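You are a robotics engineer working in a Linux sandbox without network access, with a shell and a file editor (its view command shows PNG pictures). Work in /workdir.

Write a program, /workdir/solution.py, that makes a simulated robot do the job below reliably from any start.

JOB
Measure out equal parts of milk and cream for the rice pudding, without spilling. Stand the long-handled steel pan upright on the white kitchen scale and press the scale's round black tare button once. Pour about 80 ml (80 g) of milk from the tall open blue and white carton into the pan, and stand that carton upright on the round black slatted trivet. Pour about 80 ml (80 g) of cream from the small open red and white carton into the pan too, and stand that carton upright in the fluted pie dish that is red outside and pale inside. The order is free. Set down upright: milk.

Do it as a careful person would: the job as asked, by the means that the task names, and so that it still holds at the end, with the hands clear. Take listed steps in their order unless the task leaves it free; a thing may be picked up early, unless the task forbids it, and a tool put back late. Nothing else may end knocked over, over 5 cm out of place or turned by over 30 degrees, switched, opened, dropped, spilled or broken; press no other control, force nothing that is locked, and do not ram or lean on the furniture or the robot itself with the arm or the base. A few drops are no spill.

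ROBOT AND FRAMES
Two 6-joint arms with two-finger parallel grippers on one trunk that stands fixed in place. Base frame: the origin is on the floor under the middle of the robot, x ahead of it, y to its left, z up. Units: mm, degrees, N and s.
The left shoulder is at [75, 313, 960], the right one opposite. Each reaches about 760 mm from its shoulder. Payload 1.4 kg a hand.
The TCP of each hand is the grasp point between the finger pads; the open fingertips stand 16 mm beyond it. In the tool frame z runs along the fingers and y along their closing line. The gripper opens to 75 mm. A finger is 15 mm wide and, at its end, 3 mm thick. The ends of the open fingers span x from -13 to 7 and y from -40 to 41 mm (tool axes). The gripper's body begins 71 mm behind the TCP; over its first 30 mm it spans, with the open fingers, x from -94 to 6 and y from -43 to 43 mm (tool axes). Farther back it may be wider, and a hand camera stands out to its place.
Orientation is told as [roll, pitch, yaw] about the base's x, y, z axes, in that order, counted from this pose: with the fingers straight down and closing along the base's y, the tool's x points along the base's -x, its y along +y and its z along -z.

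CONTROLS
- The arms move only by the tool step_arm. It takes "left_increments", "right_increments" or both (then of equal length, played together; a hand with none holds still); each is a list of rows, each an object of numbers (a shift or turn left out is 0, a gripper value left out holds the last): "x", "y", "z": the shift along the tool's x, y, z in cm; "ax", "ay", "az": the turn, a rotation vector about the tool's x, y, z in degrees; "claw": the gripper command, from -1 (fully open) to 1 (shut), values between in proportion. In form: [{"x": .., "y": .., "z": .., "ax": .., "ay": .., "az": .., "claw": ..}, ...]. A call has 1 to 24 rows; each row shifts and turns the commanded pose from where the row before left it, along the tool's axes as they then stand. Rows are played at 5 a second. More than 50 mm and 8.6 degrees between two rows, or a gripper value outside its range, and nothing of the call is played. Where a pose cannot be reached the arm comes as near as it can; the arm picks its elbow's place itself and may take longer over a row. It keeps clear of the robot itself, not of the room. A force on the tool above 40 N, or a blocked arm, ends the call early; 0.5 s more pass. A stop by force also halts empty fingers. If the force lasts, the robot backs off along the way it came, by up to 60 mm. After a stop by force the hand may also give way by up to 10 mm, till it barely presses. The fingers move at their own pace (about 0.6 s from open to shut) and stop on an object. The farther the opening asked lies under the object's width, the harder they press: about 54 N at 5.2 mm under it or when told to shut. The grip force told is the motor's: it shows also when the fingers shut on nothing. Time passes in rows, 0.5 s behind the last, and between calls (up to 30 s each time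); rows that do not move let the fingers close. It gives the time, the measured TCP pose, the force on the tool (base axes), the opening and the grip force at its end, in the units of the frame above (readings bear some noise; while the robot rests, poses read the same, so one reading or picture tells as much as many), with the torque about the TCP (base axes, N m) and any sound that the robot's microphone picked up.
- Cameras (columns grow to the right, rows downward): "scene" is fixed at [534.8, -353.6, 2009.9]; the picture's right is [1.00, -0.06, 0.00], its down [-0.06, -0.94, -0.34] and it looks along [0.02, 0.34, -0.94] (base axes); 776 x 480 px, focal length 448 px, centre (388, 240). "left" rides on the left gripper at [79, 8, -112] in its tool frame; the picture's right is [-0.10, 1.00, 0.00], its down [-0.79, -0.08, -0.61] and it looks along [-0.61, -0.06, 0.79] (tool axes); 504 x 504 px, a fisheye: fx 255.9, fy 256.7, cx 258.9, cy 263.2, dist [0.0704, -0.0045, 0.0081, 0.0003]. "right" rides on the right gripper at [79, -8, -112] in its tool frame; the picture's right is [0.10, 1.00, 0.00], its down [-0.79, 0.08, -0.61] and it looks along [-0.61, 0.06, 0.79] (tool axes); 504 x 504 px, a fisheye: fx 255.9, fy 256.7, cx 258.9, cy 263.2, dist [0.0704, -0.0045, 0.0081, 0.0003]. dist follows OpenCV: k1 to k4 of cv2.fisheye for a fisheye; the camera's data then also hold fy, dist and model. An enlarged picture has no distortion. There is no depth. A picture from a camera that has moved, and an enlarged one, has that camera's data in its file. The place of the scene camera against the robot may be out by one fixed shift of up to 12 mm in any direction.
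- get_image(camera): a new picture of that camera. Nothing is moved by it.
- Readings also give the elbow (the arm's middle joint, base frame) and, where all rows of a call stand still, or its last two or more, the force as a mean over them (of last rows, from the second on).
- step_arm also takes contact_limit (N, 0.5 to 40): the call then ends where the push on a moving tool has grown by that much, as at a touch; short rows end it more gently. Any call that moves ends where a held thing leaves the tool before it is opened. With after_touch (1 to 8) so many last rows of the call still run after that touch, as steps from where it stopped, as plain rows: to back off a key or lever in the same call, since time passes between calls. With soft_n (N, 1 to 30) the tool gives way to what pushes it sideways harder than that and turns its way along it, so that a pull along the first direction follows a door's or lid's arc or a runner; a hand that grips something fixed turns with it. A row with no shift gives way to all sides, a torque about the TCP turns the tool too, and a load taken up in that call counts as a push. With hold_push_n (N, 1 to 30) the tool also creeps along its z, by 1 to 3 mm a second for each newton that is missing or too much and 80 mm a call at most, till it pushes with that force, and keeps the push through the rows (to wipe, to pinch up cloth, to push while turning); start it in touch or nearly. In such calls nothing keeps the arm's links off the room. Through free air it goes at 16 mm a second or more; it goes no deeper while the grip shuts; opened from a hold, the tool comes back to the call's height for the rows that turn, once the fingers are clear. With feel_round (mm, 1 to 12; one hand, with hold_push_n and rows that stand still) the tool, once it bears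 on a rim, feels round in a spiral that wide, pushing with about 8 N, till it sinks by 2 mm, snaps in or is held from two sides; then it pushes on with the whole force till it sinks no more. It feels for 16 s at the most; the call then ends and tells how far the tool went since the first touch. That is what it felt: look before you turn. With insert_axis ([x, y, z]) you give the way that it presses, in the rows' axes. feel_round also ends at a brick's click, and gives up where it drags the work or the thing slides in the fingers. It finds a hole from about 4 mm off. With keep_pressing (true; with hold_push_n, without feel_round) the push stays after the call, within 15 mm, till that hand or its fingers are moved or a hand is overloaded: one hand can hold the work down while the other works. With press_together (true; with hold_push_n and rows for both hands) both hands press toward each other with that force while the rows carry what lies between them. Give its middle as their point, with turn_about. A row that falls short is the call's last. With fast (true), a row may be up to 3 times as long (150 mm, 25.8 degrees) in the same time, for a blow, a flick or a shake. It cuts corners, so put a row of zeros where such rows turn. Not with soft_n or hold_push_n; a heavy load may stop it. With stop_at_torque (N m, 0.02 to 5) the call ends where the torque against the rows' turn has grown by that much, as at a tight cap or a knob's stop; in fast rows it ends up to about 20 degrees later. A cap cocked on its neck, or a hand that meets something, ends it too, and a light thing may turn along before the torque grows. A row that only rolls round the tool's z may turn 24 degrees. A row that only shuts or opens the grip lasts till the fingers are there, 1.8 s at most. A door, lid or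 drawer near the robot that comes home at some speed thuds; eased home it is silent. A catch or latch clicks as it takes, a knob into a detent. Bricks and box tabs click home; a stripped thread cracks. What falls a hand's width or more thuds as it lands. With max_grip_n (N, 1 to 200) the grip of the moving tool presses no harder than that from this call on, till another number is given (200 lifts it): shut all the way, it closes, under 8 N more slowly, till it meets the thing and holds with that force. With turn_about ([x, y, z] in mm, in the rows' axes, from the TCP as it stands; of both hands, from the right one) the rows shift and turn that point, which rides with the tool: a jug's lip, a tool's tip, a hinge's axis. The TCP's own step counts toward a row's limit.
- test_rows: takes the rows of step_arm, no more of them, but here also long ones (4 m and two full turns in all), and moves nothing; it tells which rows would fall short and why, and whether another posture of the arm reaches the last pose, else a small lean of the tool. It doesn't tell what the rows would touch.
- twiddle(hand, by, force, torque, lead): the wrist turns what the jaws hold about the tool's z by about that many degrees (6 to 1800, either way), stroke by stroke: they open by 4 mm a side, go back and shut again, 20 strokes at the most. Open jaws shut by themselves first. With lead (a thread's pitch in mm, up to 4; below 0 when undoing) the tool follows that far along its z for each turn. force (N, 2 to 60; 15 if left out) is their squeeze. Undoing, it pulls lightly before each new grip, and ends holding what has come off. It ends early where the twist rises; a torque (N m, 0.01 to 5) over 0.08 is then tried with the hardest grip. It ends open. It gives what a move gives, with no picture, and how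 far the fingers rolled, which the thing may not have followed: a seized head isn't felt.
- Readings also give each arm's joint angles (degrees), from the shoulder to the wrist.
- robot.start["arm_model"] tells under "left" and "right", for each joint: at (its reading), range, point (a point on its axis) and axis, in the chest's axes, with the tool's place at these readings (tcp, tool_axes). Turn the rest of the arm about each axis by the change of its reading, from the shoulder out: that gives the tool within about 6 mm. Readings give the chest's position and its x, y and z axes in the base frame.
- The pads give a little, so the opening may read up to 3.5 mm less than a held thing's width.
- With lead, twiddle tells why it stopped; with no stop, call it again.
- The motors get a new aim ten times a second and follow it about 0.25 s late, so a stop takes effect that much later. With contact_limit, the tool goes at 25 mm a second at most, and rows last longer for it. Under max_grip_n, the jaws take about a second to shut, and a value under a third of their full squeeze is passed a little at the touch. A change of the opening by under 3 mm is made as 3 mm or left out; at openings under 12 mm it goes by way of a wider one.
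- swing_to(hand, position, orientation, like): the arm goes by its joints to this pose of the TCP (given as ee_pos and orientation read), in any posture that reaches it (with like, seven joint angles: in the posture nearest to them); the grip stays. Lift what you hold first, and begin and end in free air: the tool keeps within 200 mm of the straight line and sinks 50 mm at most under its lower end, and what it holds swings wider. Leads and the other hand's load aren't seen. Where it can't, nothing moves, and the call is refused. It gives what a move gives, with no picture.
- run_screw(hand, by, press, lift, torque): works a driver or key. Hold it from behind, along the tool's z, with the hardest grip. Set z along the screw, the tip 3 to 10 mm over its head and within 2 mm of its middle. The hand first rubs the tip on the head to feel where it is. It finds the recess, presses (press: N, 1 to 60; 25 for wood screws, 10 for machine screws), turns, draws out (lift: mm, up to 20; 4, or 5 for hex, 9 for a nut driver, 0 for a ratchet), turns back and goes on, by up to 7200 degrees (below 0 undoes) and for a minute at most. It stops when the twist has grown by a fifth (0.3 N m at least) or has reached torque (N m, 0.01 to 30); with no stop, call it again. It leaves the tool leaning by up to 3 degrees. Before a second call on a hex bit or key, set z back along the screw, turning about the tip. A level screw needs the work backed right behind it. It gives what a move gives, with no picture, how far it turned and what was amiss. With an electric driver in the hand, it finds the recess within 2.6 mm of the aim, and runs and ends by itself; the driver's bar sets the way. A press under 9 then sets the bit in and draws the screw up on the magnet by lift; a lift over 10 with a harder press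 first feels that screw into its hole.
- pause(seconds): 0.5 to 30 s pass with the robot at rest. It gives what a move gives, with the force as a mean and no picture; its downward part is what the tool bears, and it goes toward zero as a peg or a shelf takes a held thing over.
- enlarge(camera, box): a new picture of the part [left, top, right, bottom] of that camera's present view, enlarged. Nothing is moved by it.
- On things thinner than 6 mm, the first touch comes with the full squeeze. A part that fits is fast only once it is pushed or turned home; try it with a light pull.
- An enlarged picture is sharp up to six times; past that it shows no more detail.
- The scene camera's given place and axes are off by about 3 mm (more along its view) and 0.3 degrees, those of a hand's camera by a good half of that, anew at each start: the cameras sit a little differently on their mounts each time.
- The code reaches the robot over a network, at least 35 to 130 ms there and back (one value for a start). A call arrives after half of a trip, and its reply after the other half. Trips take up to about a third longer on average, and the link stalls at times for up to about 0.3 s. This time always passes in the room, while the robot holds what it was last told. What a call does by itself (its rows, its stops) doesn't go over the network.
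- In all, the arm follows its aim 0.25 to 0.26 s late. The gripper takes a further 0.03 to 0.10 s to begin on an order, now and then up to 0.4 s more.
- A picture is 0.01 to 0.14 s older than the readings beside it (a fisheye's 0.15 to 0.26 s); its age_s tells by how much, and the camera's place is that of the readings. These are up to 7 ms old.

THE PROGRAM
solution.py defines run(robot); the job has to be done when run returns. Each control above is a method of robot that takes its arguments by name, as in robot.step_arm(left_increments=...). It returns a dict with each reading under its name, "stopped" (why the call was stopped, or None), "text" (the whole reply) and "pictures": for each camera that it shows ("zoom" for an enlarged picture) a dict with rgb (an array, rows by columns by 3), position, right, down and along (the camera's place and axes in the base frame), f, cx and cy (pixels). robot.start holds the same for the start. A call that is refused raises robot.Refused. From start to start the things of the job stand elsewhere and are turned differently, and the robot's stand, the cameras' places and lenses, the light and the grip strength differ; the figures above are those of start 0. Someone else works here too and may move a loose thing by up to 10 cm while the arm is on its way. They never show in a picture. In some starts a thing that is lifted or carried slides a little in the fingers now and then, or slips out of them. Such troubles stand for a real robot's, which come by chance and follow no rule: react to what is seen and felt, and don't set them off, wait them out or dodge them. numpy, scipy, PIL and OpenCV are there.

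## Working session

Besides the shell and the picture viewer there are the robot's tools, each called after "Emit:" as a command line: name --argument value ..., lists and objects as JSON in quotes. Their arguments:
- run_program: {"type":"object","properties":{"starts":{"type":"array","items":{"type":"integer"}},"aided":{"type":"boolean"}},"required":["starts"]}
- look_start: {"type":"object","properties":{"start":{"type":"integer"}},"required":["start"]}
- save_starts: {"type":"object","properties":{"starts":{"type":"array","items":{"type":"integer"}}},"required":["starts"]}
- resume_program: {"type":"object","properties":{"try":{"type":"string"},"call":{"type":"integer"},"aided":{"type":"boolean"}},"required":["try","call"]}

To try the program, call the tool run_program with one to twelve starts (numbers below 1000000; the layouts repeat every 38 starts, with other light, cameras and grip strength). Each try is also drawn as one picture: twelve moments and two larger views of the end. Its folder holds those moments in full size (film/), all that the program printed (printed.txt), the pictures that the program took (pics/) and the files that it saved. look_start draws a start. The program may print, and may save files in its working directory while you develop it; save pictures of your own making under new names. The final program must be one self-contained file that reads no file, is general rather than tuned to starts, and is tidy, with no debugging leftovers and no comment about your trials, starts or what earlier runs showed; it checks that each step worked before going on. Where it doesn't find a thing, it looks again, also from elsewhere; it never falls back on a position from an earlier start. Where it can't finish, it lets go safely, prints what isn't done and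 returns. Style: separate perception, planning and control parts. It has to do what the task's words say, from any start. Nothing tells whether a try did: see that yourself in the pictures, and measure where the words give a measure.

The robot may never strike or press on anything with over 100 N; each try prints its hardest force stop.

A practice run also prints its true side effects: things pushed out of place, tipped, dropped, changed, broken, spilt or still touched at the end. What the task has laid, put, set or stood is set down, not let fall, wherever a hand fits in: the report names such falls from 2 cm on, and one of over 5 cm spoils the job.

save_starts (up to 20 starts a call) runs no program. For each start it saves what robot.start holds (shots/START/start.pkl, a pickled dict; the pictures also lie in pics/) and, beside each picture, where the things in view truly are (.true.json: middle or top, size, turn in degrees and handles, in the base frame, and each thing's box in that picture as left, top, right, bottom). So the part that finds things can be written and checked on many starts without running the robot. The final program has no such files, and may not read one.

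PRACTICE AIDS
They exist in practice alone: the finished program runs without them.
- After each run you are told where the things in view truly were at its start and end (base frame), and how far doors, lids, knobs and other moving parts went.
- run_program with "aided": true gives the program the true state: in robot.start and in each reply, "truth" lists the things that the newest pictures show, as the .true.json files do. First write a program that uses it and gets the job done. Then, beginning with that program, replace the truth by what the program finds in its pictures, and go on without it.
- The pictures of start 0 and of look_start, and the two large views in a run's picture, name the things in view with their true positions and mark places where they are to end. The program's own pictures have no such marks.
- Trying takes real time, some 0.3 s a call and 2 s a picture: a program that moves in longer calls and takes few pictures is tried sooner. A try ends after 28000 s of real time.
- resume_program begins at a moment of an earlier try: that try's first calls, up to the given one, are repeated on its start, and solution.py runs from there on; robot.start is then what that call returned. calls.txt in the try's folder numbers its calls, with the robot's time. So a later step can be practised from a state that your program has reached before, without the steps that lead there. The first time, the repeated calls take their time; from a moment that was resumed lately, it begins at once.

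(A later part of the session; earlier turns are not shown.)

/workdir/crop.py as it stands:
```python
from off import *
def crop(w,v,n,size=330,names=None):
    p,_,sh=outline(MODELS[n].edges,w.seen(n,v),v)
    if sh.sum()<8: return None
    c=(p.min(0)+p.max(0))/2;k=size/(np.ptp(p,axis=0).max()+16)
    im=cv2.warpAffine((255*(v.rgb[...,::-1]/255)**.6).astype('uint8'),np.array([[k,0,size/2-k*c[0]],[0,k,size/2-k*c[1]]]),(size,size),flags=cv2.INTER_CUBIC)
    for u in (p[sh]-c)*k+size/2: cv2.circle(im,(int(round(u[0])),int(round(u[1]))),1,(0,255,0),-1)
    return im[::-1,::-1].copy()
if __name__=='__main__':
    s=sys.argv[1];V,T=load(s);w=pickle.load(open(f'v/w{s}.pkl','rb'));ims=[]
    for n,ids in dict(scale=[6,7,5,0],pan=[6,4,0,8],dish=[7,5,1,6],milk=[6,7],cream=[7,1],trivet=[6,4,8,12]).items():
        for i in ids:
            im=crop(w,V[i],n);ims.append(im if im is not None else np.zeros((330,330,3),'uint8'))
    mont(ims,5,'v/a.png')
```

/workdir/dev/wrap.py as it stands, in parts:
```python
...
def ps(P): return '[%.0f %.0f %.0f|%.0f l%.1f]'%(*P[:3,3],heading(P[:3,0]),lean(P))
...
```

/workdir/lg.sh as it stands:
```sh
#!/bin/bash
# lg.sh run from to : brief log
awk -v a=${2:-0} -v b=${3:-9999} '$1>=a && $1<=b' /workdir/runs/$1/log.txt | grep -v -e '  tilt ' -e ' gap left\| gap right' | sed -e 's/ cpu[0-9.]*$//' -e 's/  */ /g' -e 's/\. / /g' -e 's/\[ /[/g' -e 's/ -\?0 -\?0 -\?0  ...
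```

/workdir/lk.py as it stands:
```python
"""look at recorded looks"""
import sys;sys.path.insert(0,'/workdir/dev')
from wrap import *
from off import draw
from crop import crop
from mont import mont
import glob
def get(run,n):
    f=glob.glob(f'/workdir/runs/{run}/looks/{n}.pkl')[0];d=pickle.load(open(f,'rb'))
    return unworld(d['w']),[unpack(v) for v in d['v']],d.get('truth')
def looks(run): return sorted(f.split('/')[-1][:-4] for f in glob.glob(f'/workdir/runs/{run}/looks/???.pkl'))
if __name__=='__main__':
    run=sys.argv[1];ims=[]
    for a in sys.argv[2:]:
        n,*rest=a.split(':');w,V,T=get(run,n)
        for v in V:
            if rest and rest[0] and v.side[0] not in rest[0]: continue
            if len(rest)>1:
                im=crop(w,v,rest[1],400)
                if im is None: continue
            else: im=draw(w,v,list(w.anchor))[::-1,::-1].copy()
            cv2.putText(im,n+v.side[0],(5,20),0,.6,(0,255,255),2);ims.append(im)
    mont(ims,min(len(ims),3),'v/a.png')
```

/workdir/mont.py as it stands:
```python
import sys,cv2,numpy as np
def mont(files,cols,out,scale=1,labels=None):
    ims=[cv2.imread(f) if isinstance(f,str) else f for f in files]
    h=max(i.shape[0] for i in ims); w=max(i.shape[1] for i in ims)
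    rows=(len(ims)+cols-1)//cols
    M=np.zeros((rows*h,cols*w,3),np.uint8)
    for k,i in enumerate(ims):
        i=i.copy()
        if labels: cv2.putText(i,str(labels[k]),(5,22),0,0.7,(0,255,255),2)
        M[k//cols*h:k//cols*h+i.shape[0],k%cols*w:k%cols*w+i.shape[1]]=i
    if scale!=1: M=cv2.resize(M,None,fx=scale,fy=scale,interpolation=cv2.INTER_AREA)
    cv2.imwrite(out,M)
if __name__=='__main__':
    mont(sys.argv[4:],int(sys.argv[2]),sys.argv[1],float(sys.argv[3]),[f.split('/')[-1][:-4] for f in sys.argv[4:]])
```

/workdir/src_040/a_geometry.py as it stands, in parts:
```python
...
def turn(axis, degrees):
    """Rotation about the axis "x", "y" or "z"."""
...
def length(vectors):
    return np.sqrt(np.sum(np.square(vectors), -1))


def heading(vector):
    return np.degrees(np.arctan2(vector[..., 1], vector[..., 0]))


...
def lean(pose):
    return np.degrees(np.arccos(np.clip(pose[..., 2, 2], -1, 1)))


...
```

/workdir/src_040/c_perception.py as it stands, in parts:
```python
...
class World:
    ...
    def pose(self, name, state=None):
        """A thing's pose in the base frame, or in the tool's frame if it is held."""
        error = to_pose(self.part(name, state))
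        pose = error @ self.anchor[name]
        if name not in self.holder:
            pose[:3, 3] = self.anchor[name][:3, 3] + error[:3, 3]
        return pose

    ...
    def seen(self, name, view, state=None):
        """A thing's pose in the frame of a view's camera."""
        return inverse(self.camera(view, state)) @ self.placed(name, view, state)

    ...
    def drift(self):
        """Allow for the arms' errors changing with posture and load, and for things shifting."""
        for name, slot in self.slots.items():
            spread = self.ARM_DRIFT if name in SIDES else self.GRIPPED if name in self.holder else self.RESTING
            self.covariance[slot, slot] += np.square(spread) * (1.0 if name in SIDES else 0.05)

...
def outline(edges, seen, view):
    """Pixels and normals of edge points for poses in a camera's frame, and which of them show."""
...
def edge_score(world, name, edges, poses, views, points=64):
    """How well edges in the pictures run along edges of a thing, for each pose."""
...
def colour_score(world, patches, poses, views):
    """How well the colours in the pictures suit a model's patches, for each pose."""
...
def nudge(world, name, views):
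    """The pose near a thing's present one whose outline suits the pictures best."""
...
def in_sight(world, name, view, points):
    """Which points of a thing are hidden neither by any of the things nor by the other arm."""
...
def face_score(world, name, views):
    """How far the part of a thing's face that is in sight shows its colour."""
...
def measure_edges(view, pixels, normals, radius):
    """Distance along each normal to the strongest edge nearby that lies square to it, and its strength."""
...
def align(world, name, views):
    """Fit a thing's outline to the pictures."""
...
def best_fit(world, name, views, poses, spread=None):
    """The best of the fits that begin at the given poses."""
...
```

```bash
cd /workdir; W=210 ./lg.sh 040_start308 88 190 | grep -v ' go \| route ' ; echo ....; W=210 ./lg.sh 040_start308 505 530 | grep -v ' go \| route '
```

```text
 90 125.1 look dis 18:85 mil 104:109 cre 23:106 sca 75:101 pan 100:93/86 tri 100:105 held[579 -223 938|-0 l0.4] F4.5 gap6.6
 93 130.8 bear right off [-0.2 0.4 1.2] F-0.3
103 142.7 !!! Lost pan
103 142.7 look dis 35:92 mil 113:112 cre 23:89 sca 63:103 pan 152:40/71/84/36 tri 99:100 dis 36:92 mil 112:115 cre 24:90 sca 63:101 pan 152:40/71/84/40 tri 99:95 Dpan[0.4 -0.9 -0.4 -0 0 -79.5] Dr[-0.3 -0.3 1.7]
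103 142.7 FIND pan
106 145.2 look dis 32:94 mil 122:110 cre 22:99 sca 63:104 pan 139:87 tri 99:98 
111 152.5 look dis 72:95 mil 143:112 cre 59:103 sca 153:99 pan 183:79/86/38 tri 73:113 Dcre[-1.9 -1.5 0.1 0 -0 -0.2] Dpan[-0.6 1.2 -0.2 0 -0 -12.2] Dtri[-3 1.4 0.1 0 0 -0.1] Dr[1.5 0.9 -0.7]
115 157.6 look dis 74:98 mil 108:112 cre 48:104 sca 150:101 pan 188:77/40/55 tri 98:89 
115 157.6 found pan 51:44/56/35/52/46/81/65
115 157.6 TARE
115 157.6 PARK left
120 168.9 look dis 28:102 mil 107:115 cre 90:106 sca 148:99 pan 132:82 tri 92:95 Dcre[0.4 1.6 0.1 0 0 1.8]
121 168.9 weigh 389
124 173.9 trim right off [0.4 -1 1 ] bias [-0.1 -0.2 0 -0.4 0.1 -0.2] F0.0
127 174.9 look dis 43:107 mil 82:113 cre 65:100 sca 153:94 pan 117:69/37/72/18/100 tri 89:102 
129 178.9 trim right off [0.2 -1 -1 ] bias [-0.1 0.1 0 -0.2 0.1 -0.1] F0.0
132 179.9 look dis 47:110 mil 76:114 cre 46:87 sca 152:90 pan 117:55/53/73 tri 87:101 
134 183.9 SOUND heard: click
135 185.2 bear right off [0.3 -0.8 0.3] F-3.5
136 186.4 bear right off [1.5 -0.9 1.4] F0.0
142 195.1 look dis 24:114 mil 107:115 cre 87:104 sca 150:98 pan 135:84 tri 92:103 
143 195.1 weigh 0
143 195.1 TAKE milk
143 195.1 grip 12.5 right (-4 0 115|0 6 0)
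143 195.1 PARK left
152 209.0 !!! Lost pan
152 209.0 look dis 30:112 mil 124:106 cre 18:101 sca 152:95 pan 166:58/55/88/32 tri 100:111 dis 30:109 mil 124:108 cre 18:104 sca 153:95 pan 166:54/58/63/33 tri 100:108 
152 209.0 FIND pan
159 216.4 !!! Lost pan
159 216.4 look dis 30:110 mil 124:105 cre 18:104 sca 152:97 pan 166:57/58/90 tri 100:105 dis 30:108 mil 124:107 cre 18:104 sca 152:94 pan 166:55/57/87/38 tri 100:102 Dpan[-1 0 -0.1 0 -0 -28.5]
159 216.4 FIND pan
162 219.1 look dis 23:88 mil 124:105 cre 16:104 sca 153:96 pan 158:86 tri 100:102 
170 230.7 !!! Lost pan
170 230.7 look dis 91:102 mil 141:107 cre 47:97 sca 146:101 pan 186:37/31/92 tri 73:129 dis 91:100 mil 143:110 cre 46:102 sca 145:100 pan 187:39/36/91 tri 73:130 Dcre[-0.6 -2.1 0 0 -0 -0.7] Dpan[-0.2 1.5 -0.1 -
170 230.7 FIND pan
173 233.1 look dis 58:105 mil 143:110 cre 58:104 sca 146:99 pan 186:93 tri 73:130 
177 235.9 look dis 58:107 mil 142:112 cre 58:99 sca 143:100 pan 186:88 tri 72:129 
181 240.1 look dis 72:99 mil 110:112 cre 47:102 sca 146:100 pan 190:76/30/58 tri 98:103 
181 240.1 found pan 265:59/42/52/39/57/81/66
181 240.1 TAKE milk
181 240.1 grip 12.0 right (-4 0 115|0 6 0)
181 240.1 PARK left
186 254.8 look dis 10:55 mil 143:103 cre 12:93 sca 56:96 pan 52:86 tri 103:114 Dmil[-2.7 1.8 -0.1 0 0 0.3]
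190 257.9 look dis 6:17 mil 143:101 cre 13:102 sca 55:97 pan 53:93 tri 99:119 Dpan[2 0.2 -0 0 -0 0.1] rel[1.5 -1.3 81.6 -0.5 0.2 -0.1]
....
506 534.0 trim right off [0 -0.4 0.5] bias [-0.2 -0.1 -0.5 0.1 -0.2 -0.3] F0.7
509 535.1 look PRI 0:100 dis 5:14 mil 90:106 sca 73:100 pan 63:115 tri 46:111 held[481 -119 951|102 l0.3] F0.7 gap53.5
509 535.1 LEAVE cream dish [688 -477 908|101 l0.2]
517 548.2 !!! Lost pan
517 548.2 look PRI 0:100 dis 70:107 mil 82:99 sca 140:93 pan 110:46/59/120 tri 24:112 PRI 0:100 dis 70:109 mil 82:101 sca 140:92 pan 110:46/63/117 tri 25:123 Dpan[0.2 0.2 0 0.2 -0 105.6] held[434 -203 958|92 l0
517 548.2 FIND pan
520 551.0 look PRI 0:100 dis 97:105 mil 82:99 sca 140:91 pan 99:116 tri 24:122 held[434 -203 958|92 l0.5] F0.7 gap53.5
524 554.7 look PRI 0:100 dis 99:111 mil 121:109 sca 146:96 pan 115:115 tri 49:101 Dmil[3.1 2.7 -0 -0 0 -0.3] held[433 -203 957|92 l0.5] F0.7 gap53.5
528 558.4 look PRI 0:100 dis 91:109 mil 126:100 sca 139:92 pan 101:115 tri 51:101 held[433 -203 957|92 l0.4] F0.7 gap53.5
528 558.4 found pan 205:58/26/119/120
528 558.4 LEAVE cream dish [688 -474 908|101 l0.2]
```

```bash
cd /workdir; sed -n 230,587p src/c_perception.py
```

```text
    """The rays to the distinct spots of a picture, and the words that describe them."""
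    grey = (16.0 * np.sqrt(view.rgb.mean(2))).clip(0, 255).astype(np.uint8)
    sift = cv2.SIFT_create(1200, contrastThreshold=0.015)
    spots, words = sift.detectAndCompute(grey, view.layer("clear").astype(np.uint8))
    if len(spots) < 3:
        return np.zeros((3, 3)), np.zeros((3, 128))
    return view.rays(np.array([spot.pt for spot in spots]) - 0.25), np.sqrt(words / (words.sum(1)[:, None] + 1e-6))


def match(first, second):
    """Pairs of rays to the same features in two pictures."""
    unlike = 1.0 - first[1] @ second[1].T
    best, nearest = unlike.argmin(1), np.partition(unlike, 1, axis=1)
    good = (unlike.argmin(0)[best] == np.arange(len(best))) & (nearest[:, 0] < 0.6 * nearest[:, 1])
    return np.stack([first[0][good], second[0][best[good]]], 1)


def sight_fingers(world, views):
    """Correct a camera's place by how far to the side the inner edges of the open fingers show in its pictures."""
    view, shifts = views[0], np.arange(-6.0, 6.0, 0.1)
    half = view.gaps[view.side] / 2 + 0.6
    edges = np.array([FINGER_EDGE + (0.0, y, 0.0) for y in (-half, half)])
    pixels = view.pixels(carry(inverse(view.mount) @ shift(y=shifts[:, None]), edges))
    scores = sum(sample(view.layer("edges"), pixels)[..., 0].mean(-1) for view in views).clip(0.01) ** 8
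    aside, slots = np.mean(shifts @ scores / scores.sum(0)), world.slots[view.side][9:]
    _, slope = world.slope(lambda state: carry(to_pose(state[slots]), FINGER_EDGE).mean(0)[1:2], world.mean, slots)
    world.mean, world.covariance = world.refine(world.mean, [(slots, slope, np.array([-aside]), np.array([25.0]))])


def calibrate(world, views):
    """Find the arms' errors from the condition that rays to one feature meet.

    What is left over at each view is put down to a small turn of its camera.
    """
    for side in SIDES:
        sight_fingers(world, [view for view in views if view.side == side])
    found = [features(view) for view in views]
    pairs = {(i, j): match(found[i], found[j]) for i, j in itertools.combinations(range(len(views)), 2)}
    pairs = {key: rays for key, rays in pairs.items() if len(rays) >= 10}
    if not pairs:
        raise Trouble("the hand cameras show too little to calibrate the arms")
    numbers, rays = np.repeat(list(pairs), [len(rays) for rays in pairs.values()], 0), np.vstack(list(pairs.values()))

    def misses(state, turns=np.eye(4)):
        cameras = (np.array([world.camera(view, state) for view in views]) @ turns)[numbers]
        directions = np.einsum("nkij,nkj->nki", cameras[..., :3, :3], rays)
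        normals = np.cross((cameras[:, 0] - cameras[:, 1])[:, None, :3, 3], directions)
        volume = np.sum(normals[:, 0] * directions[:, 1], 1)
        return volume / np.sqrt(np.sum(normals ** 2, (1, 2)) + 1.0) * views[0].focus[0]

    def small_turns(angles):
        return turn("x", angles[0::3]) @ turn("y", angles[1::3]) @ turn("z", angles[2::3])

    state, slots = world.mean, np.arange(30)
    for width in (25, 20, 15, 10, 7, 5, 3, 2, 1.5, 1, 1, 1, 0.7, 0.7, 0.7):
        miss, slope = world.slope(misses, state, slots)
        weight = 0.15 / (width + miss ** 2 / width) ** 2
        state, covariance = world.refine(state, [(slots, slope, -miss, weight)])
    world.mean, world.covariance = state, covariance
    angles = least_squares(lambda angles: np.r_[misses(state, small_turns(angles)), 3.0 * angles],
                           np.zeros(3 * len(views)), loss="cauchy", f_scale=0.7, max_nfev=12).x
    for view, correction in zip(views, small_turns(angles)):
        view.mount = view.mount @ correction


def outline(edges, seen, view):
    """Pixels and normals of edge points for poses in a camera's frame, and which of them show."""
    eye = -np.einsum("...ji,...j->...i", seen[..., :3, :3], seen[..., :3, 3])[..., None, :] - edges[:, :3]
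    shown = (np.sum(eye * edges[:, 6:9], -1) > 0) != (np.sum(eye * edges[:, 9:12], -1) > 0)
    pixels = view.pixels(carry(seen, edges[:, :3]))
    along = view.pixels(carry(seen, edges[:, :3] + edges[:, 3:6])) - pixels
    normals = along[..., ::-1] * (1, -1) / (length(along)[..., None] + 1e-9)
    return pixels, normals, shown & (sample(view.layer("clear"), pixels) > 0.5)


def edge_score(world, name, edges, poses, views, points=64):
    """How well edges in the pictures run along edges of a thing, for each pose."""
    edges = edges[::max(1, len(edges) // points)]
    total, count = 0.0, 6.0 * len(views)
    for view in views:
        pixels, normals, shown = outline(edges, inverse(world.camera(view)) @ world.frame(name, view) @ poses, view)
        field, (x, y) = sample(view.layer("edges"), pixels), np.moveaxis(normals, -1, 0)
        total += np.sum(shown * (field[..., 0] * (x * x - y * y) + field[..., 1] * 2 * x * y), -1)
        count += shown.sum(-1)
    return np.maximum(total / count, 0.0)


def colour_score(world, patches, poses, views):
    """How well the colours in the pictures suit a model's patches, for each pose."""
    score = np.ones(len(poses))
    for colour, points, share in patches:
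        total, count = 0.0, 0.1 * len(points) * len(views)
        for view in views:
            pixels = view.pixels(carry(inverse(world.camera(view)) @ poses, points))
            clear = sample(view.layer("clear"), pixels)
            total += np.sum(clear * sample(view.layer(colour), pixels), -1)
            count += clear.sum(-1)
        score *= np.minimum(total / count / share, 1.0)
    return score


def grid(centre, reach, step, yaws=(0.0,)):
    """Upright poses around a place."""
    x, y, yaw = table(*[centre[k] + np.arange(-reach[k], reach[k] + 1, step) for k in (0, 1)], yaws)
    return shift(x, y, centre[2]) @ turn("z", yaw)


def polish(world, name, views, pose):
    """The score and the pose of a thing that is near a given pose, but may be turned any way about its axis."""
    model = MODELS[name]

    def marks(poses):
        return colour_score(world, [(*model.mark, 1.0)], poses, views) if model.mark else np.zeros(len(poses))

    if model.rims is None:
        stages = [(model.edges, 30.0, 6.0, np.arange(0.0, model.symmetry, 8.0))]
    else:
        handle = model.edges[length(model.edges[:, :2]) > length(model.rims[0, :2]) + 5.0]
        stages = [(model.rims, 6.0, 2.0, 0.0)] + [(handle, 0.0, 1.0, np.arange(0.0, 360.0, 2.0))] * bool(model.symmetry)
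    stages.append((model.edges, 6.0, 2.0, np.arange(-6.0, 6.1, 2.0) if model.symmetry else 0.0))
    for edges, span, step, yaws in stages:
        near = pose @ grid(np.zeros(3), (span, span), step, yaws)
        fits = edge_score(world, name, edges, near, views, 64 if model.rims is None else 200)
        pose = near[(fits * (1.0 + 0.3 * marks(near))).argmax()]
    twins = pose @ turn("z", np.arange(0.0, 360.0, model.symmetry or 360.0))
    return fits.max() * colour_score(world, model.patches, pose[None], views)[0], twins[marks(twins).argmax()]


def shortlist(world, name, views, poses, scores):
    """The best few of some scored poses that lie well apart, polished."""
    found, apart = [], 65.0 if MODELS[name].rims is None else 41.0
    for _ in range(5):
        pose = poses[scores.argmax()]
        scores = scores * (length(poses[:, :2, 3] - pose[:2, 3]) > apart)
        found.append(polish(world, name, views, pose))
    found.sort(key=lambda entry: -entry[0])
    return [pose for score, pose in found if score >= 0.6 * found[0][0]]


def search(world, name, views, centre, reach):
    """Upright poses within reach of a place that suit the pictures, the best first."""
    model, poses = MODELS[name], grid(centre, reach, 7.0)
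    for rival in set(world.resting()) - {name}:
        if abs(world.pose(rival)[2, 3] - centre[2]) < 4.0:
            inside = MODELS[rival].distance(world.pose(rival), poses[:, :3, 3] + 9.0 * UP) < 15.0
            poses = poses[~inside | inside.all()]
    scores = colour_score(world, model.patches, poses, views)
    if model.rims is not None:
        likely = scores >= 0.3 * scores.max()
        poses = poses[likely]
        scores = scores[likely] * edge_score(world, name, model.rims, poses, views, 24)
    return shortlist(world, name, views, poses, scores)


def search_aslant(world, views):
    """Poses of the pan near its last place that suit the pictures, if it may lean on something or stand on it."""
    random, spread = np.random.default_rng(0), np.array([45.0, 45.0, 10.0, 18.0, 18.0])
    rims = random.normal((*world.pose("pan")[:2, 3], COUNTER + PAN_HEIGHT + 18.0, 0.0, 0.0), spread, (160000, 5))
    for jitter in (6.0, 4.0, 3.0, 2.0, 1.0, 0.0):
        poses = shift(*rims.T[:3]) @ turn("x", rims[:, 3]) @ turn("y", rims[:, 4]) @ shift(z=-PAN_HEIGHT)
        scores = np.concatenate([edge_score(world, "pan", MODELS["pan"].rims, part, views, 24)
                                 for part in np.array_split(poses, len(poses) // 8000)])
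        rims = random.normal(np.repeat(rims[scores.argsort()[-800:]], 20, 0), jitter)
    return shortlist(world, "pan", views, poses, scores)


SLIDES, SLIDE_SPREAD = np.arange(0.0, 70.0, 3.0), np.array([20.0, 1.0, 10.0, 1.0, 2.0, 1.0])


def nudge(world, name, views):
    """The pose near a thing's present one whose outline suits the pictures best."""
    model, pose, steps = MODELS[name], world.pose(name), np.arange(-6.0, 7.0)
    if name in world.holder:
        x, z, pitch = table(3.0 * steps, 2.0 * steps, 3.0 * steps)
        poses = shift(x, 0.0, z) @ turn("y", pitch) @ pose
        if name in CARTONS:
            slid = poses[abs(pitch) + abs(x) + abs(z) < 7.0, None] @ shift(z=-SLIDES)
            poses = np.vstack([poses, *slid])
    else:
        poses = grid(pose[:3, 3], (12.0, 12.0), 2.0, heading(pose[:3, 0]) + (3.0 * steps if model.symmetry else 0.0))
    return poses[edge_score(world, name, model.edges, poses, views, 100).argmax()]


def in_sight(world, name, view, points):
    """Which points of a thing are hidden neither by any of the things nor by the other arm."""
    far = other(view.side)
    rays = between(carry(world.placed(name, view), points), world.camera(view)[:3, 3], np.linspace(0.01, 0.9, 30))
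    gaps = ball_distance(rays, arm_balls(world.frames(far, view.joints[far]), view.gaps[far]))
    for thing in world.anchor:
        gaps = np.minimum(gaps, MODELS[thing].distance(world.placed(thing, view), rays) + 11.0 * (thing == name))
    return gaps.min(0) > 0.0


def face_score(world, name, views):
    """How far the part of a thing's face that is in sight shows its colour."""
    colour, points, share = MODELS[name].face
    values = [share] * 4
    for view in views:
        pixels = view.pixels(carry(world.seen(name, view), points))
        shown = in_sight(world, name, view, points + 8.0 * UP) & (sample(view.layer("clear"), pixels) > 0.5)
        values += list(sample(view.layer(colour), pixels)[shown])
    return min(np.mean(values) / share, 1.0)


def measure_edges(view, pixels, normals, radius):
    """Distance along each normal to the strongest edge nearby that lies square to it, and its strength."""
    offsets, aside = np.arange(-radius - 1.0, radius + 1.1, 0.5), normals[:, None, ::-1] * (0.5, -0.5)
    spots = pixels[:, None] + offsets[:, None] * normals[:, None]
    left, profile, right = (sample(view.layer("smooth"), spots + side * aside) for side in (-1, 0, 1))
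    change, offsets = length(profile[:, 2:] - profile[:, :-2]), offsets[1:-1]
    peak = length(right - left)[:, 1:-1] < 0.35 * change + 0.5
    peak[:, 1:-1] &= (change[:, 1:-1] >= change[:, :-2]) & (change[:, 1:-1] >= change[:, 2:])
    peak[:, [0, -1]] = False
    worth = peak * np.sqrt(change) * np.exp(-0.5 * (offsets / radius) ** 2)
    best, rows = worth.argmax(1).clip(1, len(offsets) - 2), np.arange(len(pixels))
    before, top, after = (change[rows, best + k] for k in (-1, 0, 1))
    fraction = np.clip(0.25 * (after - before) / np.maximum(2 * top - before - after, 1e-3), -0.25, 0.25)
    return offsets[best] + fraction, top * peak[rows, best]


FEW_POINTS, GOOD_FIT, FAIR_FIT, POOR_FIT = 20.0, 0.8, 0.66, 0.5


class Fit(collections.namedtuple("Fit", "world count quality")):
    """A corrected world, the number of distinct outline points in view and their quality, about 1 for a true pose."""

    def evidence(self):
        return self.count * (self.quality - POOR_FIT)


def align(world, name, views):
    """Fit a thing's outline to the pictures."""
    model, fitted, edges = MODELS[name], world.copy(), MODELS[name].edges
    sights = [np.repeat(in_sight(world, name, view, edges[::3, :3]), 3)[:len(edges)] for view in views]
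    for radius in (15, 11) * (name in world.holder) + (7, 5, 4, 3, 3, 2, 2):
        measures, count, hits = [], 0.0, 0.0
        for view, sight in zip(views, sights):
            pixels, normals, shown = outline(edges, fitted.seen(name, view), view)
            shown &= sight
            if shown.sum() < 6:
                continue
            points, pixels, normals = edges[shown, :3], pixels[shown], normals[shown]
            error, strength = measure_edges(view, pixels, normals, radius)
            owners = {view.side, name, world.holder.get(name, name)}
            slots = np.sort(np.concatenate([world.slots[owner] for owner in owners]))
            seen, motion = world.slope(lambda state: world.seen(name, view, state), fitted.mean, slots)
            gradient = np.stack([np.sum((view.pixels(carry(seen, points) + step) - pixels) * normals, 1)
                                 for step in 0.01 * np.eye(3)], 1) / 0.01
            slope = np.einsum("ni,ijk,nj->nk", gradient, motion[:3], np.c_[points, np.ones(len(points))])
            distinct = 1.0 / np.exp(-cdist(pixels, pixels, "sqeuclidean") / 6.0).sum(1)
            weight = distinct * ramp(strength, 4.0, 25.0) / (1.0 + (2.0 * error / radius) ** 2) ** 2
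            measures.append((slots, slope, error, weight * min(1.0, 25.0 / distinct.sum())))
            count, hits = count + distinct.sum(), hits + distinct @ ((abs(error) < 1.3) & (strength > 5.0))
        fitted.mean, fitted.covariance = world.refine(fitted.mean, measures)
    quality = hits / max(count, 1.0) / model.crispness
    return Fit(fitted, count, quality * face_score(fitted, name, views) if model.face else quality)


def best_fit(world, name, views, poses, spread=None):
    """The best of the fits that begin at the given poses."""
    fits = []
    for pose in poses:
        trial = world.copy()
        trial.put(name, pose, world.holder.get(name), spread)
        fits.append(align(trial, name, views))
    return max(fits, key=Fit.evidence)


def detect(world, name, views, enough=FAIR_FIT):
    """Look for a thing around its last place and all over the counter; tells whether it is found."""
    poses = search(world, name, views, (600.0, 0.0, COUNTER), (320.0, 560.0))
    if name in world.anchor:
        poses += [world.pose(name), *search(world, name, views, world.pose(name)[:3, 3], (126.0, 126.0))]
    fit = best_fit(world, name, views, poses)
    if name == "pan" and name in world.anchor and fit.quality < GOOD_FIT:
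        aslant = best_fit(world, name, views, search_aslant(world, views), World.ASLANT)
        fit = aslant if aslant.quality > GOOD_FIT and lean(aslant.world.pose(name)) < 50.0 else fit
    found = fit.quality > enough and fit.count > 3.0 * FEW_POINTS
    if found:
        world.adopt(fit.world)
    return found


def track(world, name, views):
    """Follow a known thing, which may have been moved or have slid.

    Gives True if it is seen, False if its place is in plain view and empty, and else None.
    """
    model, pose, fit = MODELS[name], world.pose(name), align(world, name, views)
    if fit.count < FEW_POINTS * (3.0 if world.covered(name) else 1.0):
        return None
    doubtful, bar = fit.quality < GOOD_FIT, fit.evidence()
    near = best_fit(world, name, views, [nudge(world, name, views)]) if doubtful or name in world.holder else fit
    margin = 3.0 + 0.05 * near.count if model.symmetry else 12.0
    if near.quality > GOOD_FIT and near.evidence() > max(bar, 8.0) + margin:
        fit, bar = near, near.evidence()
    if doubtful and name not in world.holder:
        poses, period = np.array(search(world, name, views, pose[:3, 3], (126.0, 126.0))), model.symmetry or 1.0
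        twists = period * np.round(heading((inverse(pose) @ poses)[:, :3, 0]) / period)
        far = best_fit(world, name, views, poses @ turn("z", -twists))
        twist = abs(heading((inverse(pose) @ far.world.pose(name))[:3, 0]))
        if far.quality > GOOD_FIT and far.count > 2.0 * FEW_POINTS and far.evidence() > max(bar, 8.0) + 8.0 + twist / 8.0:
            fit = far
    if fit.quality > FAIR_FIT:
        world.adopt(fit.world)
        return True
    return False if fit.evidence() < -16.0 else None


def follow_print(world, name, earlier, view):
    """Follow a held carton by its print from one picture of its hand to the next; tells whether that worked."""
    model, held, lens = MODELS[name], world.pose(name), view.mount
    rays = match(features(earlier), features(view)) @ lens[:3, :3].T
    points = np.tile(lens[:3, 3], (len(rays), 1))
    for _ in range(20):
        points = points + model.distance(held, points).clip(max=50.0)[:, None] * rays[:, 0]
    printed = (model.distance(held, points) < 0.5) & (abs(points[:, 1] - held[1, 3]) < 0.42 * model.width)
    if printed.sum() < 7:
        return False

    def misses(slide):
        sights = carry(to_pose(slide), points[printed]) - lens[:3, 3]
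        return (sights / length(sights)[:, None] - rays[printed, 1]) * view.focus[0]

    def cost(slide, width):
        """The misses, of which none counts for more than width, and how unlikely the slide is."""
        miss = misses(slide)
        return np.r_[(miss / np.hypot(1.0, length(miss) / width)[:, None]).ravel(), slide / SLIDE_SPREAD]

    slides = np.outer(-SLIDES, (held[0, 2], 0.0, held[2, 2], 0.0, 0.0, 0.0))
    slide = min(slides, key=lambda slide: length(cost(slide, 12.0)))
    for width in (12.0, 5.0, 2.0):
        slide = least_squares(cost, slide, args=(width,)).x
    agreed = length(misses(slide)) < 2.0 + 0.04 * length(slide[:3])
    if agreed.sum() < max(6, 0.5 * len(agreed)):
        return False
    world.put(name, to_pose(slide) @ held, view.side)
    return True


def observe(world, earlier, views):
    """Follow the known things from earlier pictures to new ones; gives those that are seen and those that are gone."""
    world.drift()
    signs = {name: True for old, new in zip(earlier, views) for name in CARTONS
             if world.holder.get(name) == new.side and follow_print(world, name, old, new)}
    signs.update({name: track(world, name, views) for name in MODELS if name in set(world.anchor) - set(signs)})
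    return {name for name in signs if signs[name]}, [name for name in world.resting() if signs[name] is False]


def differ(first, second, distance, angle):
    """Whether two poses lie farther apart than a distance or an angle."""
    change = to_vector(inverse(first) @ second)
    return length(change[:3]) > distance or length(change[3:]) > angle


def displaced(before, world):
    """The resting things that stand otherwise than they did before."""
    return [name for name in before.resting() if differ(before.pose(name), world.pose(name), 20.0, 20.0)]
```

```bash
cd /workdir; ls runs/040_start308/looks | grep -v 's\.\|z\.' | sed 's/.pkl//' | awk '($1>88&&$1<185)||($1>505&&$1<530)' | tr '\n' ' '; python3 lk.py 040_start308 090:lr:pan 099:lr:pan 106:lr:pan 148:lr:pan 162:lr:pan 513:lr:pan; grep -A12 -i 'true\|truly' runs/040_start308/printed.txt | head -5
```

```text
090 099 103 106 111 115 120 127 132 142 148 152 155 159 162 166 170 173 177 181 509 513 517 520 524 528 
```

View /workdir/v/a.png

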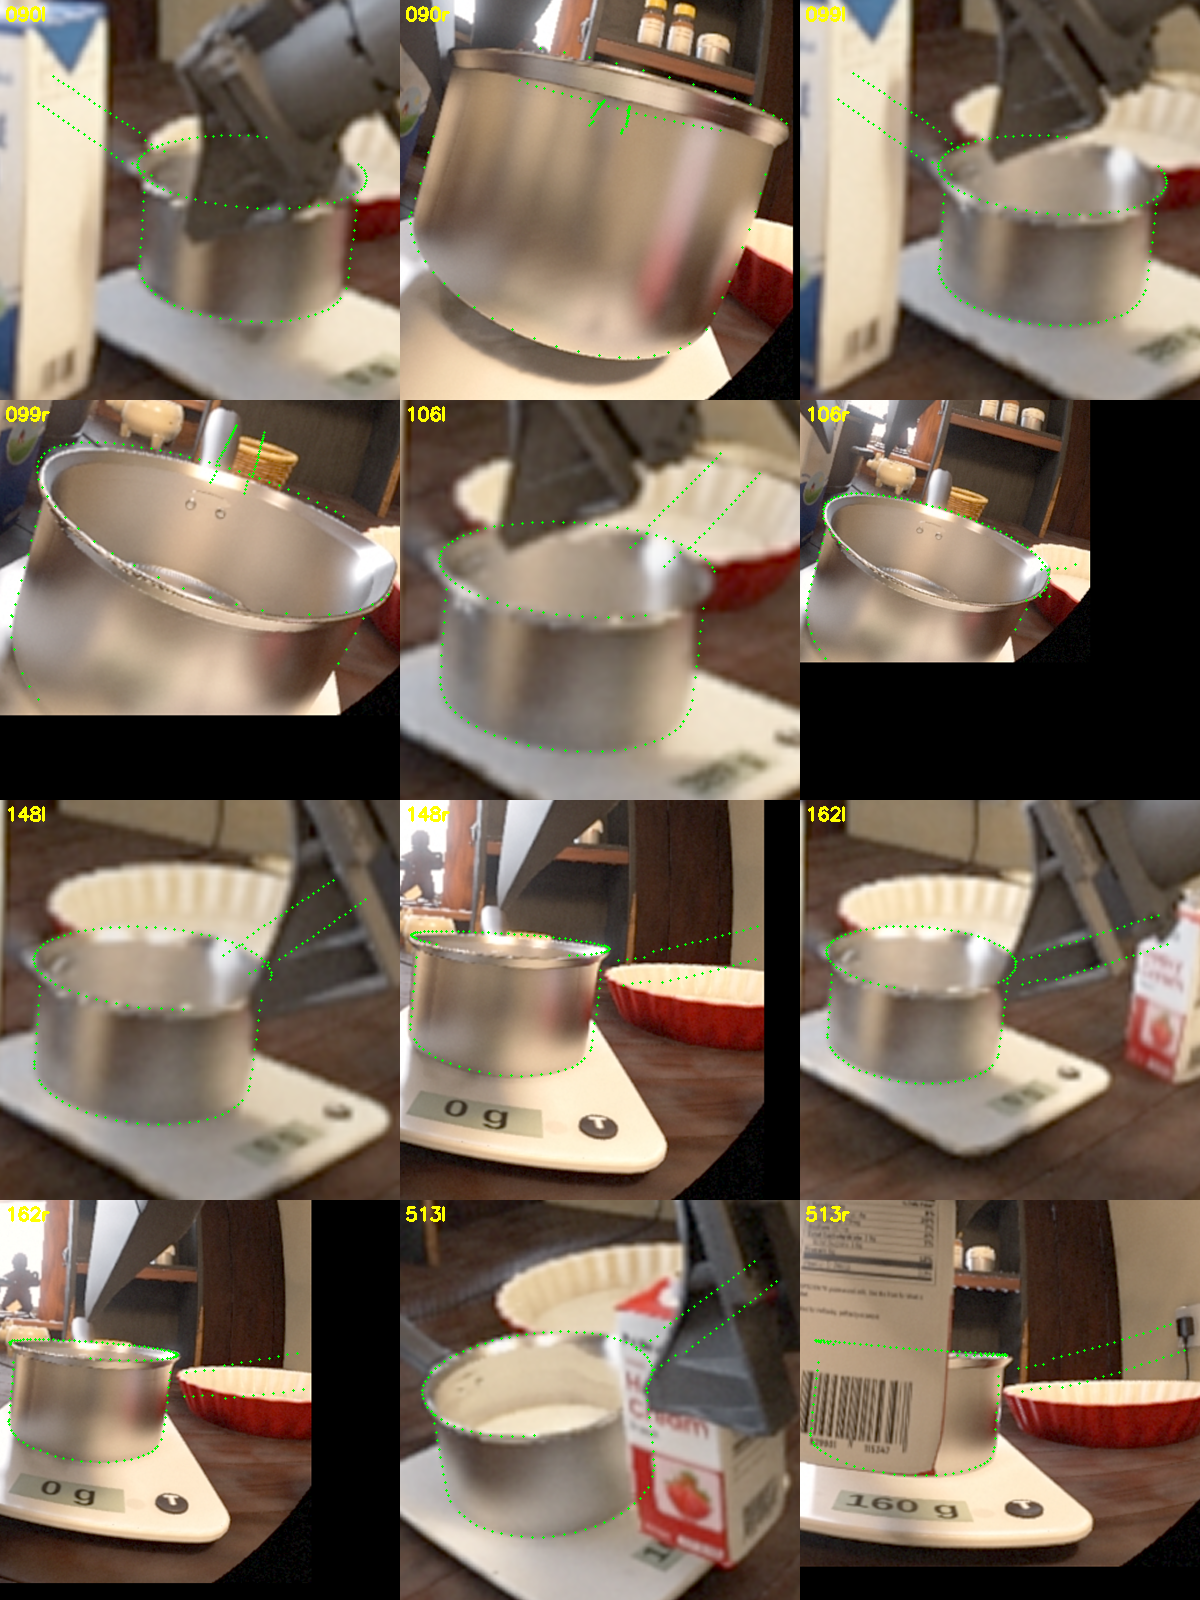

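```bash
cd /workdir; cat > r1.py <<'E'
from lk import *
import sys
def scan(run,n,yaws):
    w,V,T=get(run,n);w.drift()
    P=w.pose('pan');print(n,ps(P))
    m=MODELS['pan'];handle=m.edges[length(m.edges[:,:2])>76]
    rim=nudge(w,'pan',V);print(' nudge',ps(rim))
    for y in yaws:
        Q=rim@turn('z',y-heading(rim[:3,0]));f=best_fit(w,'pan',V,[Q]);fs=face_score(f.world,'pan',V)
        hs_=[]
        for v in V:
            px,nr,sh=outline(handle,f.world.seen('pan',v),v);sh&=in_sight(f.world,'pan',v,handle[:,:3])
            if sh.sum():
                e,s=measure_edges(v,px[sh],nr[sh],2);hs_.append('%d/%d'%(((abs(e)<1.3)&(s>5)).sum(),sh.sum()))
            else: hs_.append('-')
        print('  yaw',y,ps(f.world.pose('pan')),'n%.0f q%.2f face%.2f raw%.2f'%(f.count,f.quality,fs,f.quality/fs),hs_)
for n in ('099','111','148','166','513'): scan('040_start308',n,[0,5,10,15,-80,-92,-120])
E
python3 r1.py; sed -n 1,110p src/c_perception.py
```

```text
099 [578 -222 918|-0 l0.0]
 nudge [578 -222 918|12 l0.0]
  yaw 0 [580 -223 918|0 l0.0] n152 q0.46 face0.47 raw0.98 ['5/18', '11/40']
  yaw 5 [580 -223 918|6 l0.0] n150 q1.04 face1.00 raw1.04 ['4/13', '12/40']
  yaw 10 [580 -223 918|10 l0.0] n144 q1.04 face1.00 raw1.04 ['0/11', '15/38']
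  yaw 15 [580 -223 918|14 l0.0] n146 q0.42 face0.43 raw0.98 ['1/7', '8/38']
  yaw -80 [580 -223 918|-80 l0.0] n139 q1.00 face1.00 raw1.00 ['11/41', '0/3']
  yaw -92 [580 -223 918|-94 l0.0] n136 q1.02 face1.00 raw1.02 ['3/37', '-']
  yaw -120 [579 -223 918|-120 l0.0] n133 q0.77 face0.75 raw1.02 ['8/19', '-']
111 [579 -223 918|-80 l0.0]
 nudge [579 -225 918|-92 l0.0]
  yaw 0 [579 -224 918|1 l0.0] n173 q0.79 face0.82 raw0.97 ['4/18', '6/42']
  yaw 5 [579 -224 918|6 l0.0] n172 q1.04 face1.00 raw1.04 ['3/15', '21/42']
  yaw 10 [579 -224 918|7 l0.0] n171 q1.00 face1.00 raw1.00 ['3/15', '14/42']
  yaw 15 [579 -224 918|15 l0.0] n168 q0.54 face0.54 raw1.00 ['1/8', '10/37']
  yaw -80 [579 -224 918|-79 l0.0] n184 q0.89 face1.00 raw0.89 ['12/41', '0/35']
  yaw -92 [579 -224 918|-92 l0.0] n187 q0.89 face1.00 raw0.89 ['4/42', '1/33']
  yaw -120 [579 -224 918|-120 l0.0] n182 q0.35 face0.36 raw0.96 ['8/30', '5/27']
148 [579 -223 917|-93 l0.0]
 nudge [579 -221 917|-87 l0.0]
  yaw 0 [579 -220 917|-0 l0.0] n153 q0.96 face0.94 raw1.02 ['2/18', '3/32']
  yaw 5 [580 -220 917|5 l0.0] n148 q0.97 face1.00 raw0.97 ['4/13', '6/30']
  yaw 10 [580 -220 917|9 l0.0] n144 q1.03 face1.00 raw1.03 ['2/11', '8/30']
  yaw 15 [579 -220 917|18 l0.0] n145 q0.85 face0.82 raw1.05 ['0/6', '12/32']
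  yaw -80 [579 -220 917|-80 l0.0] n173 q0.58 face0.74 raw0.79 ['4/36', '1/33']
  yaw -92 [579 -220 917|-91 l0.0] n170 q0.62 face0.71 raw0.87 ['4/27', '1/28']
  yaw -120 [579 -221 917|-121 l0.0] n159 q0.95 face1.00 raw0.95 ['10/17', '3/21']
166 [579 -222 917|-121 l0.0]
 nudge [579 -224 917|-118 l0.0]
  yaw 0 [581 -224 917|2 l0.0] n172 q0.91 face0.87 raw1.04 ['3/17', '7/42']
  yaw 5 [581 -224 917|6 l0.0] n172 q1.08 face1.00 raw1.08 ['1/13', '22/42']
  yaw 10 [581 -224 917|11 l0.0] n170 q1.03 face1.00 raw1.03 ['1/10', '8/42']
  yaw 15 [581 -224 917|16 l0.0] n170 q0.43 face0.40 raw1.06 ['1/7', '11/38']
  yaw -80 [580 -224 917|-80 l0.0] n183 q0.88 face1.00 raw0.88 ['12/41', '0/35']
  yaw -92 [580 -224 917|-91 l0.0] n186 q0.89 face1.00 raw0.89 ['4/42', '1/33']
  yaw -120 [580 -224 917|-121 l0.0] n186 q0.34 face0.37 raw0.93 ['7/31', '6/27']
513 [579 -226 916|-101 l0.1]
 nudge [577 -226 916|-104 l0.0]
  yaw 0 [578 -227 916|4 l0.0] n96 q1.18 face1.00 raw1.18 ['27/41', '-']
  yaw 5 [575 -227 916|5 l0.0] n97 q1.19 face1.00 raw1.19 ['29/41', '-']
  yaw 10 [575 -227 916|7 l0.0] n93 q1.19 face1.00 raw1.19 ['25/41', '-']
  yaw 15 [575 -227 916|17 l0.0] n95 q0.73 face0.69 raw1.05 ['7/41', '-']
  yaw -80 [578 -227 916|-81 l0.0] n114 q0.61 face0.64 raw0.96 ['4/14', '4/33']
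  yaw -92 [578 -227 916|-91 l0.0] n111 q0.65 face0.71 raw0.92 ['0/2', '4/32']
  yaw -120 [578 -227 916|-119 l0.0] n105 q0.55 face0.65 raw0.84 ['0/1', '2/32']

# ---------------------------------------------------------------------------
# Perception
# ---------------------------------------------------------------------------

def camera_pose(picture):
    pose = shift(*picture["position"])
    axes = np.array([picture["right"], picture["down"], picture["along"]]).T
    pose[:3, :3] = Rotation.from_matrix(axes).as_matrix()
    return pose


def sample(image, pixels):
    """Image values at an array of pixels."""
    flat = pixels.reshape(-1, 2).astype(np.float32)
    grid = np.resize(flat, (len(flat) // 512 + 1, 512, 2))
    values = cv2.remap(image, grid, None, cv2.INTER_LINEAR)
    return values.reshape(grid.shape[0] * 512, -1)[:len(flat)].reshape(pixels.shape[:-1] + image.shape[2:])


def ramp(value, low, high):
    return np.clip((value - low) / (high - low), 0.0, 1.0)


def ink(grey, size):
    """The share of light that is taken by dark things narrower than size."""
    return 1.0 - grey / (cv2.morphologyEx(grey, cv2.MORPH_CLOSE, np.ones((size, size))) + 1.0)


class View:
    """A picture of a hand camera, with the joint readings and openings of both arms."""

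    def __init__(self, side, picture, joints, gaps):
        self.side, self.joints, self.gaps = side, joints, gaps
        self.mount = inverse(arm_frames(side, joints[side])[-1]) @ camera_pose(picture)
        self.rgb = np.asarray(picture["rgb"], np.uint8)
        self.focus = np.array([picture["f"], picture.get("fy", picture["f"])])
        self.centre = np.array([picture["cx"], picture["cy"]]) - 0.5
        self.fisheye = picture.get("dist")
        self._maps = {}

    def _stretch(self, angle):
        return np.polyval([*self.fisheye[::-1], 1.0], angle * angle)

    def pixels(self, points):
        """Pixels of points in the camera's frame."""
        if self.fisheye is None:
            return points[..., :2] / np.maximum(points[..., 2:], 1.0) * self.focus + self.centre
        radius = np.hypot(points[..., 0], points[..., 1]) + 1e-9
        angle = np.minimum(np.arctan2(radius, points[..., 2]), 1.6)
        return points[..., :2] * (angle * self._stretch(angle) / radius)[..., None] * self.focus + self.centre

    def rays(self, pixels):
        """Directions of a fisheye's pixels in the camera's frame."""
        flat = (pixels - self.centre) / self.focus
        angle = radius = length(flat) + 1e-9
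        for _ in range(6):
            angle = radius / self._stretch(angle)
        return np.c_[flat * (np.sin(angle) / radius)[:, None], np.cos(angle)]

    def layer(self, name):
        """A map over the picture: "smooth", "clear", "edges", "striped", "spot" or a colour."""
        if name not in self._maps:
            if " or " in name:
                self._maps[name] = np.maximum(*map(self.layer, name.split(" or ")))
            else:
                makers = {"smooth": self._smooth, "clear": self._clear, "edges": self._edges,
                          "striped": self._striped, "spot": self._spot}
                self._maps[name] = makers[name]() if name in makers else self._colour(name)
        return self._maps[name]

    def _smooth(self):
        return 4.0 * (cv2.GaussianBlur(np.float32(self.rgb), (0, 0), 0.7) + 8.0) ** 0.75

    def _clear(self):
        """Where neither the gripper nor the lens's border is in the way."""
        hidden = np.zeros(self.rgb.shape[:2], np.uint8)
        inner = self.gaps[self.side] / 2
        finger = np.array([(8, inner - 1, 17), (-14, inner - 1, 17), (8, inner + 4, 17), (8, inner - 1, -70),
                           (-94, inner - 1, -70), (8, inner + 26, -66), (-60, inner + 26, -66)], float)
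        body = np.array(list(itertools.product((-94, 8), (-60, 0, 60), (-60, -101, -140))), float)
        for part in (finger, finger * (1, -1, 1), body):
            outline = self.pixels(carry(inverse(self.mount), part)).clip(-4000, 4000)
            cv2.fillConvexPoly(hidden, cv2.convexHull(outline.astype(np.int32)), 1)
        hidden[[0, -1]] = hidden[:, [0, -1]] = 1
        if self.fisheye is not None:
            rows, columns = np.indices(hidden.shape)
            hidden[np.hypot(columns - self.centre[0], rows - self.centre[1]) > 1.15 * self.focus[0]] = 1
        return 1.0 - cv2.dilate(hidden, np.ones((7, 7), np.uint8)).astype(np.float32)

    def _edges(self):
        """Edge directions as doubled angles, so that clutter averages out."""
        smooth = cv2.GaussianBlur(self.layer("smooth"), (0, 0), 0.7)
        dx, dy = cv2.Sobel(smooth, -1, 1, 0) / 8, cv2.Sobel(smooth, -1, 0, 1) / 8
        xx, yy, xy = (dx * dx).mean(2), (dy * dy).mean(2), (dx * dy).mean(2)
        field = np.dstack([xx - yy, 2 * xy]) / (xx + yy + 25.0)[..., None]
        return cv2.GaussianBlur(field, (0, 0), 1.2)

    def _striped(self):
        return ramp(length(cv2.GaussianBlur(self.layer("edges"), (0, 0), 2.0)), 0.1, 0.3)

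    def _spot(self):
        return ink(cv2.GaussianBlur(self.rgb.mean(2, np.float32), (0, 0), 1.0), 25)

    def _colour(self, name):
        red, green, blue = np.moveaxis(cv2.GaussianBlur(np.float32(self.rgb), (0, 0), 1.0) + 8.0, 2, 0)
        if name == "red":
            return ramp(red / np.maximum(green, blue), 2.0, 2.7) * ramp(red, 45.0, 70.0)
        if name == "blue":
            return ramp(blue / red, 1.3, 1.8) * ramp(blue, 35.0, 55.0)
```

```bash
cd /workdir; nproc; cat > r2.py <<'E'
from lk import *
import sys,multiprocessing as mp
cv2.setNumThreads(1)
m=MODELS['pan'];handle=m.edges[length(m.edges[:,:2])>75]
def one(a):
    run,n=a
    try: w,V,T=get(run,n)
    except Exception: return None
    if 'pan' not in w.anchor or 'pan' in w.holder: return None
    P=w.pose('pan')
    if lean(P)>3: return None
    f=align(w,'pan',V)
    if f.count<60 or f.quality<.8: return None
    P=f.world.pose('pan');w=f.world
    yaws=np.arange(-180,180,2.);near=P@turn('z',yaws)
    e=edge_score(w,'pan',handle,near,V,200);mk=colour_score(w,[(*m.mark,1.0)],near,V);fc=colour_score(w,[m.face],near,V)
    return run,n,P[2,3]>910,e,mk,fc
if __name__=='__main__':
    jobs=[]
    for r in sorted(glob.glob('runs/03[14]_*')+glob.glob('runs/040_*')):
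        r=r[5:]
        if r in('040_start308','040_start333'): continue
        L=looks(r);jobs+=[(r,n) for n in L[6::7]]
    print(len(jobs))
    with mp.Pool(4) as p: R=[x for x in p.map(one,jobs,4) if x]
    pickle.dump(R,open('/tmp/r2.pkl','wb'))
    yaws=np.arange(-180,180,2.)
    for on in (False,True):
      for k in (0,0.5,1,2,3):
        err=[abs(yaws[(e*(1+.3*mk)*fc**k).argmax()]) for r,n,o,e,mk,fc in R if o==on]
        print(on,k,len(err),'right %.2f'%np.mean(np.array(err)<10))
E
time python3 r2.py
```

```text
2
331
False 0 5 right 0.80
False 0.5 5 right 0.80
False 1 5 right 0.80
False 2 5 right 0.80
False 3 5 right 0.80
True 0 214 right 0.88
True 0.5 214 right 0.91
True 1 214 right 0.92
True 2 214 right 0.91
True 3 214 right 0.91
real	0m40.754s
user	1m15.311s
sys	0m4.069s
```

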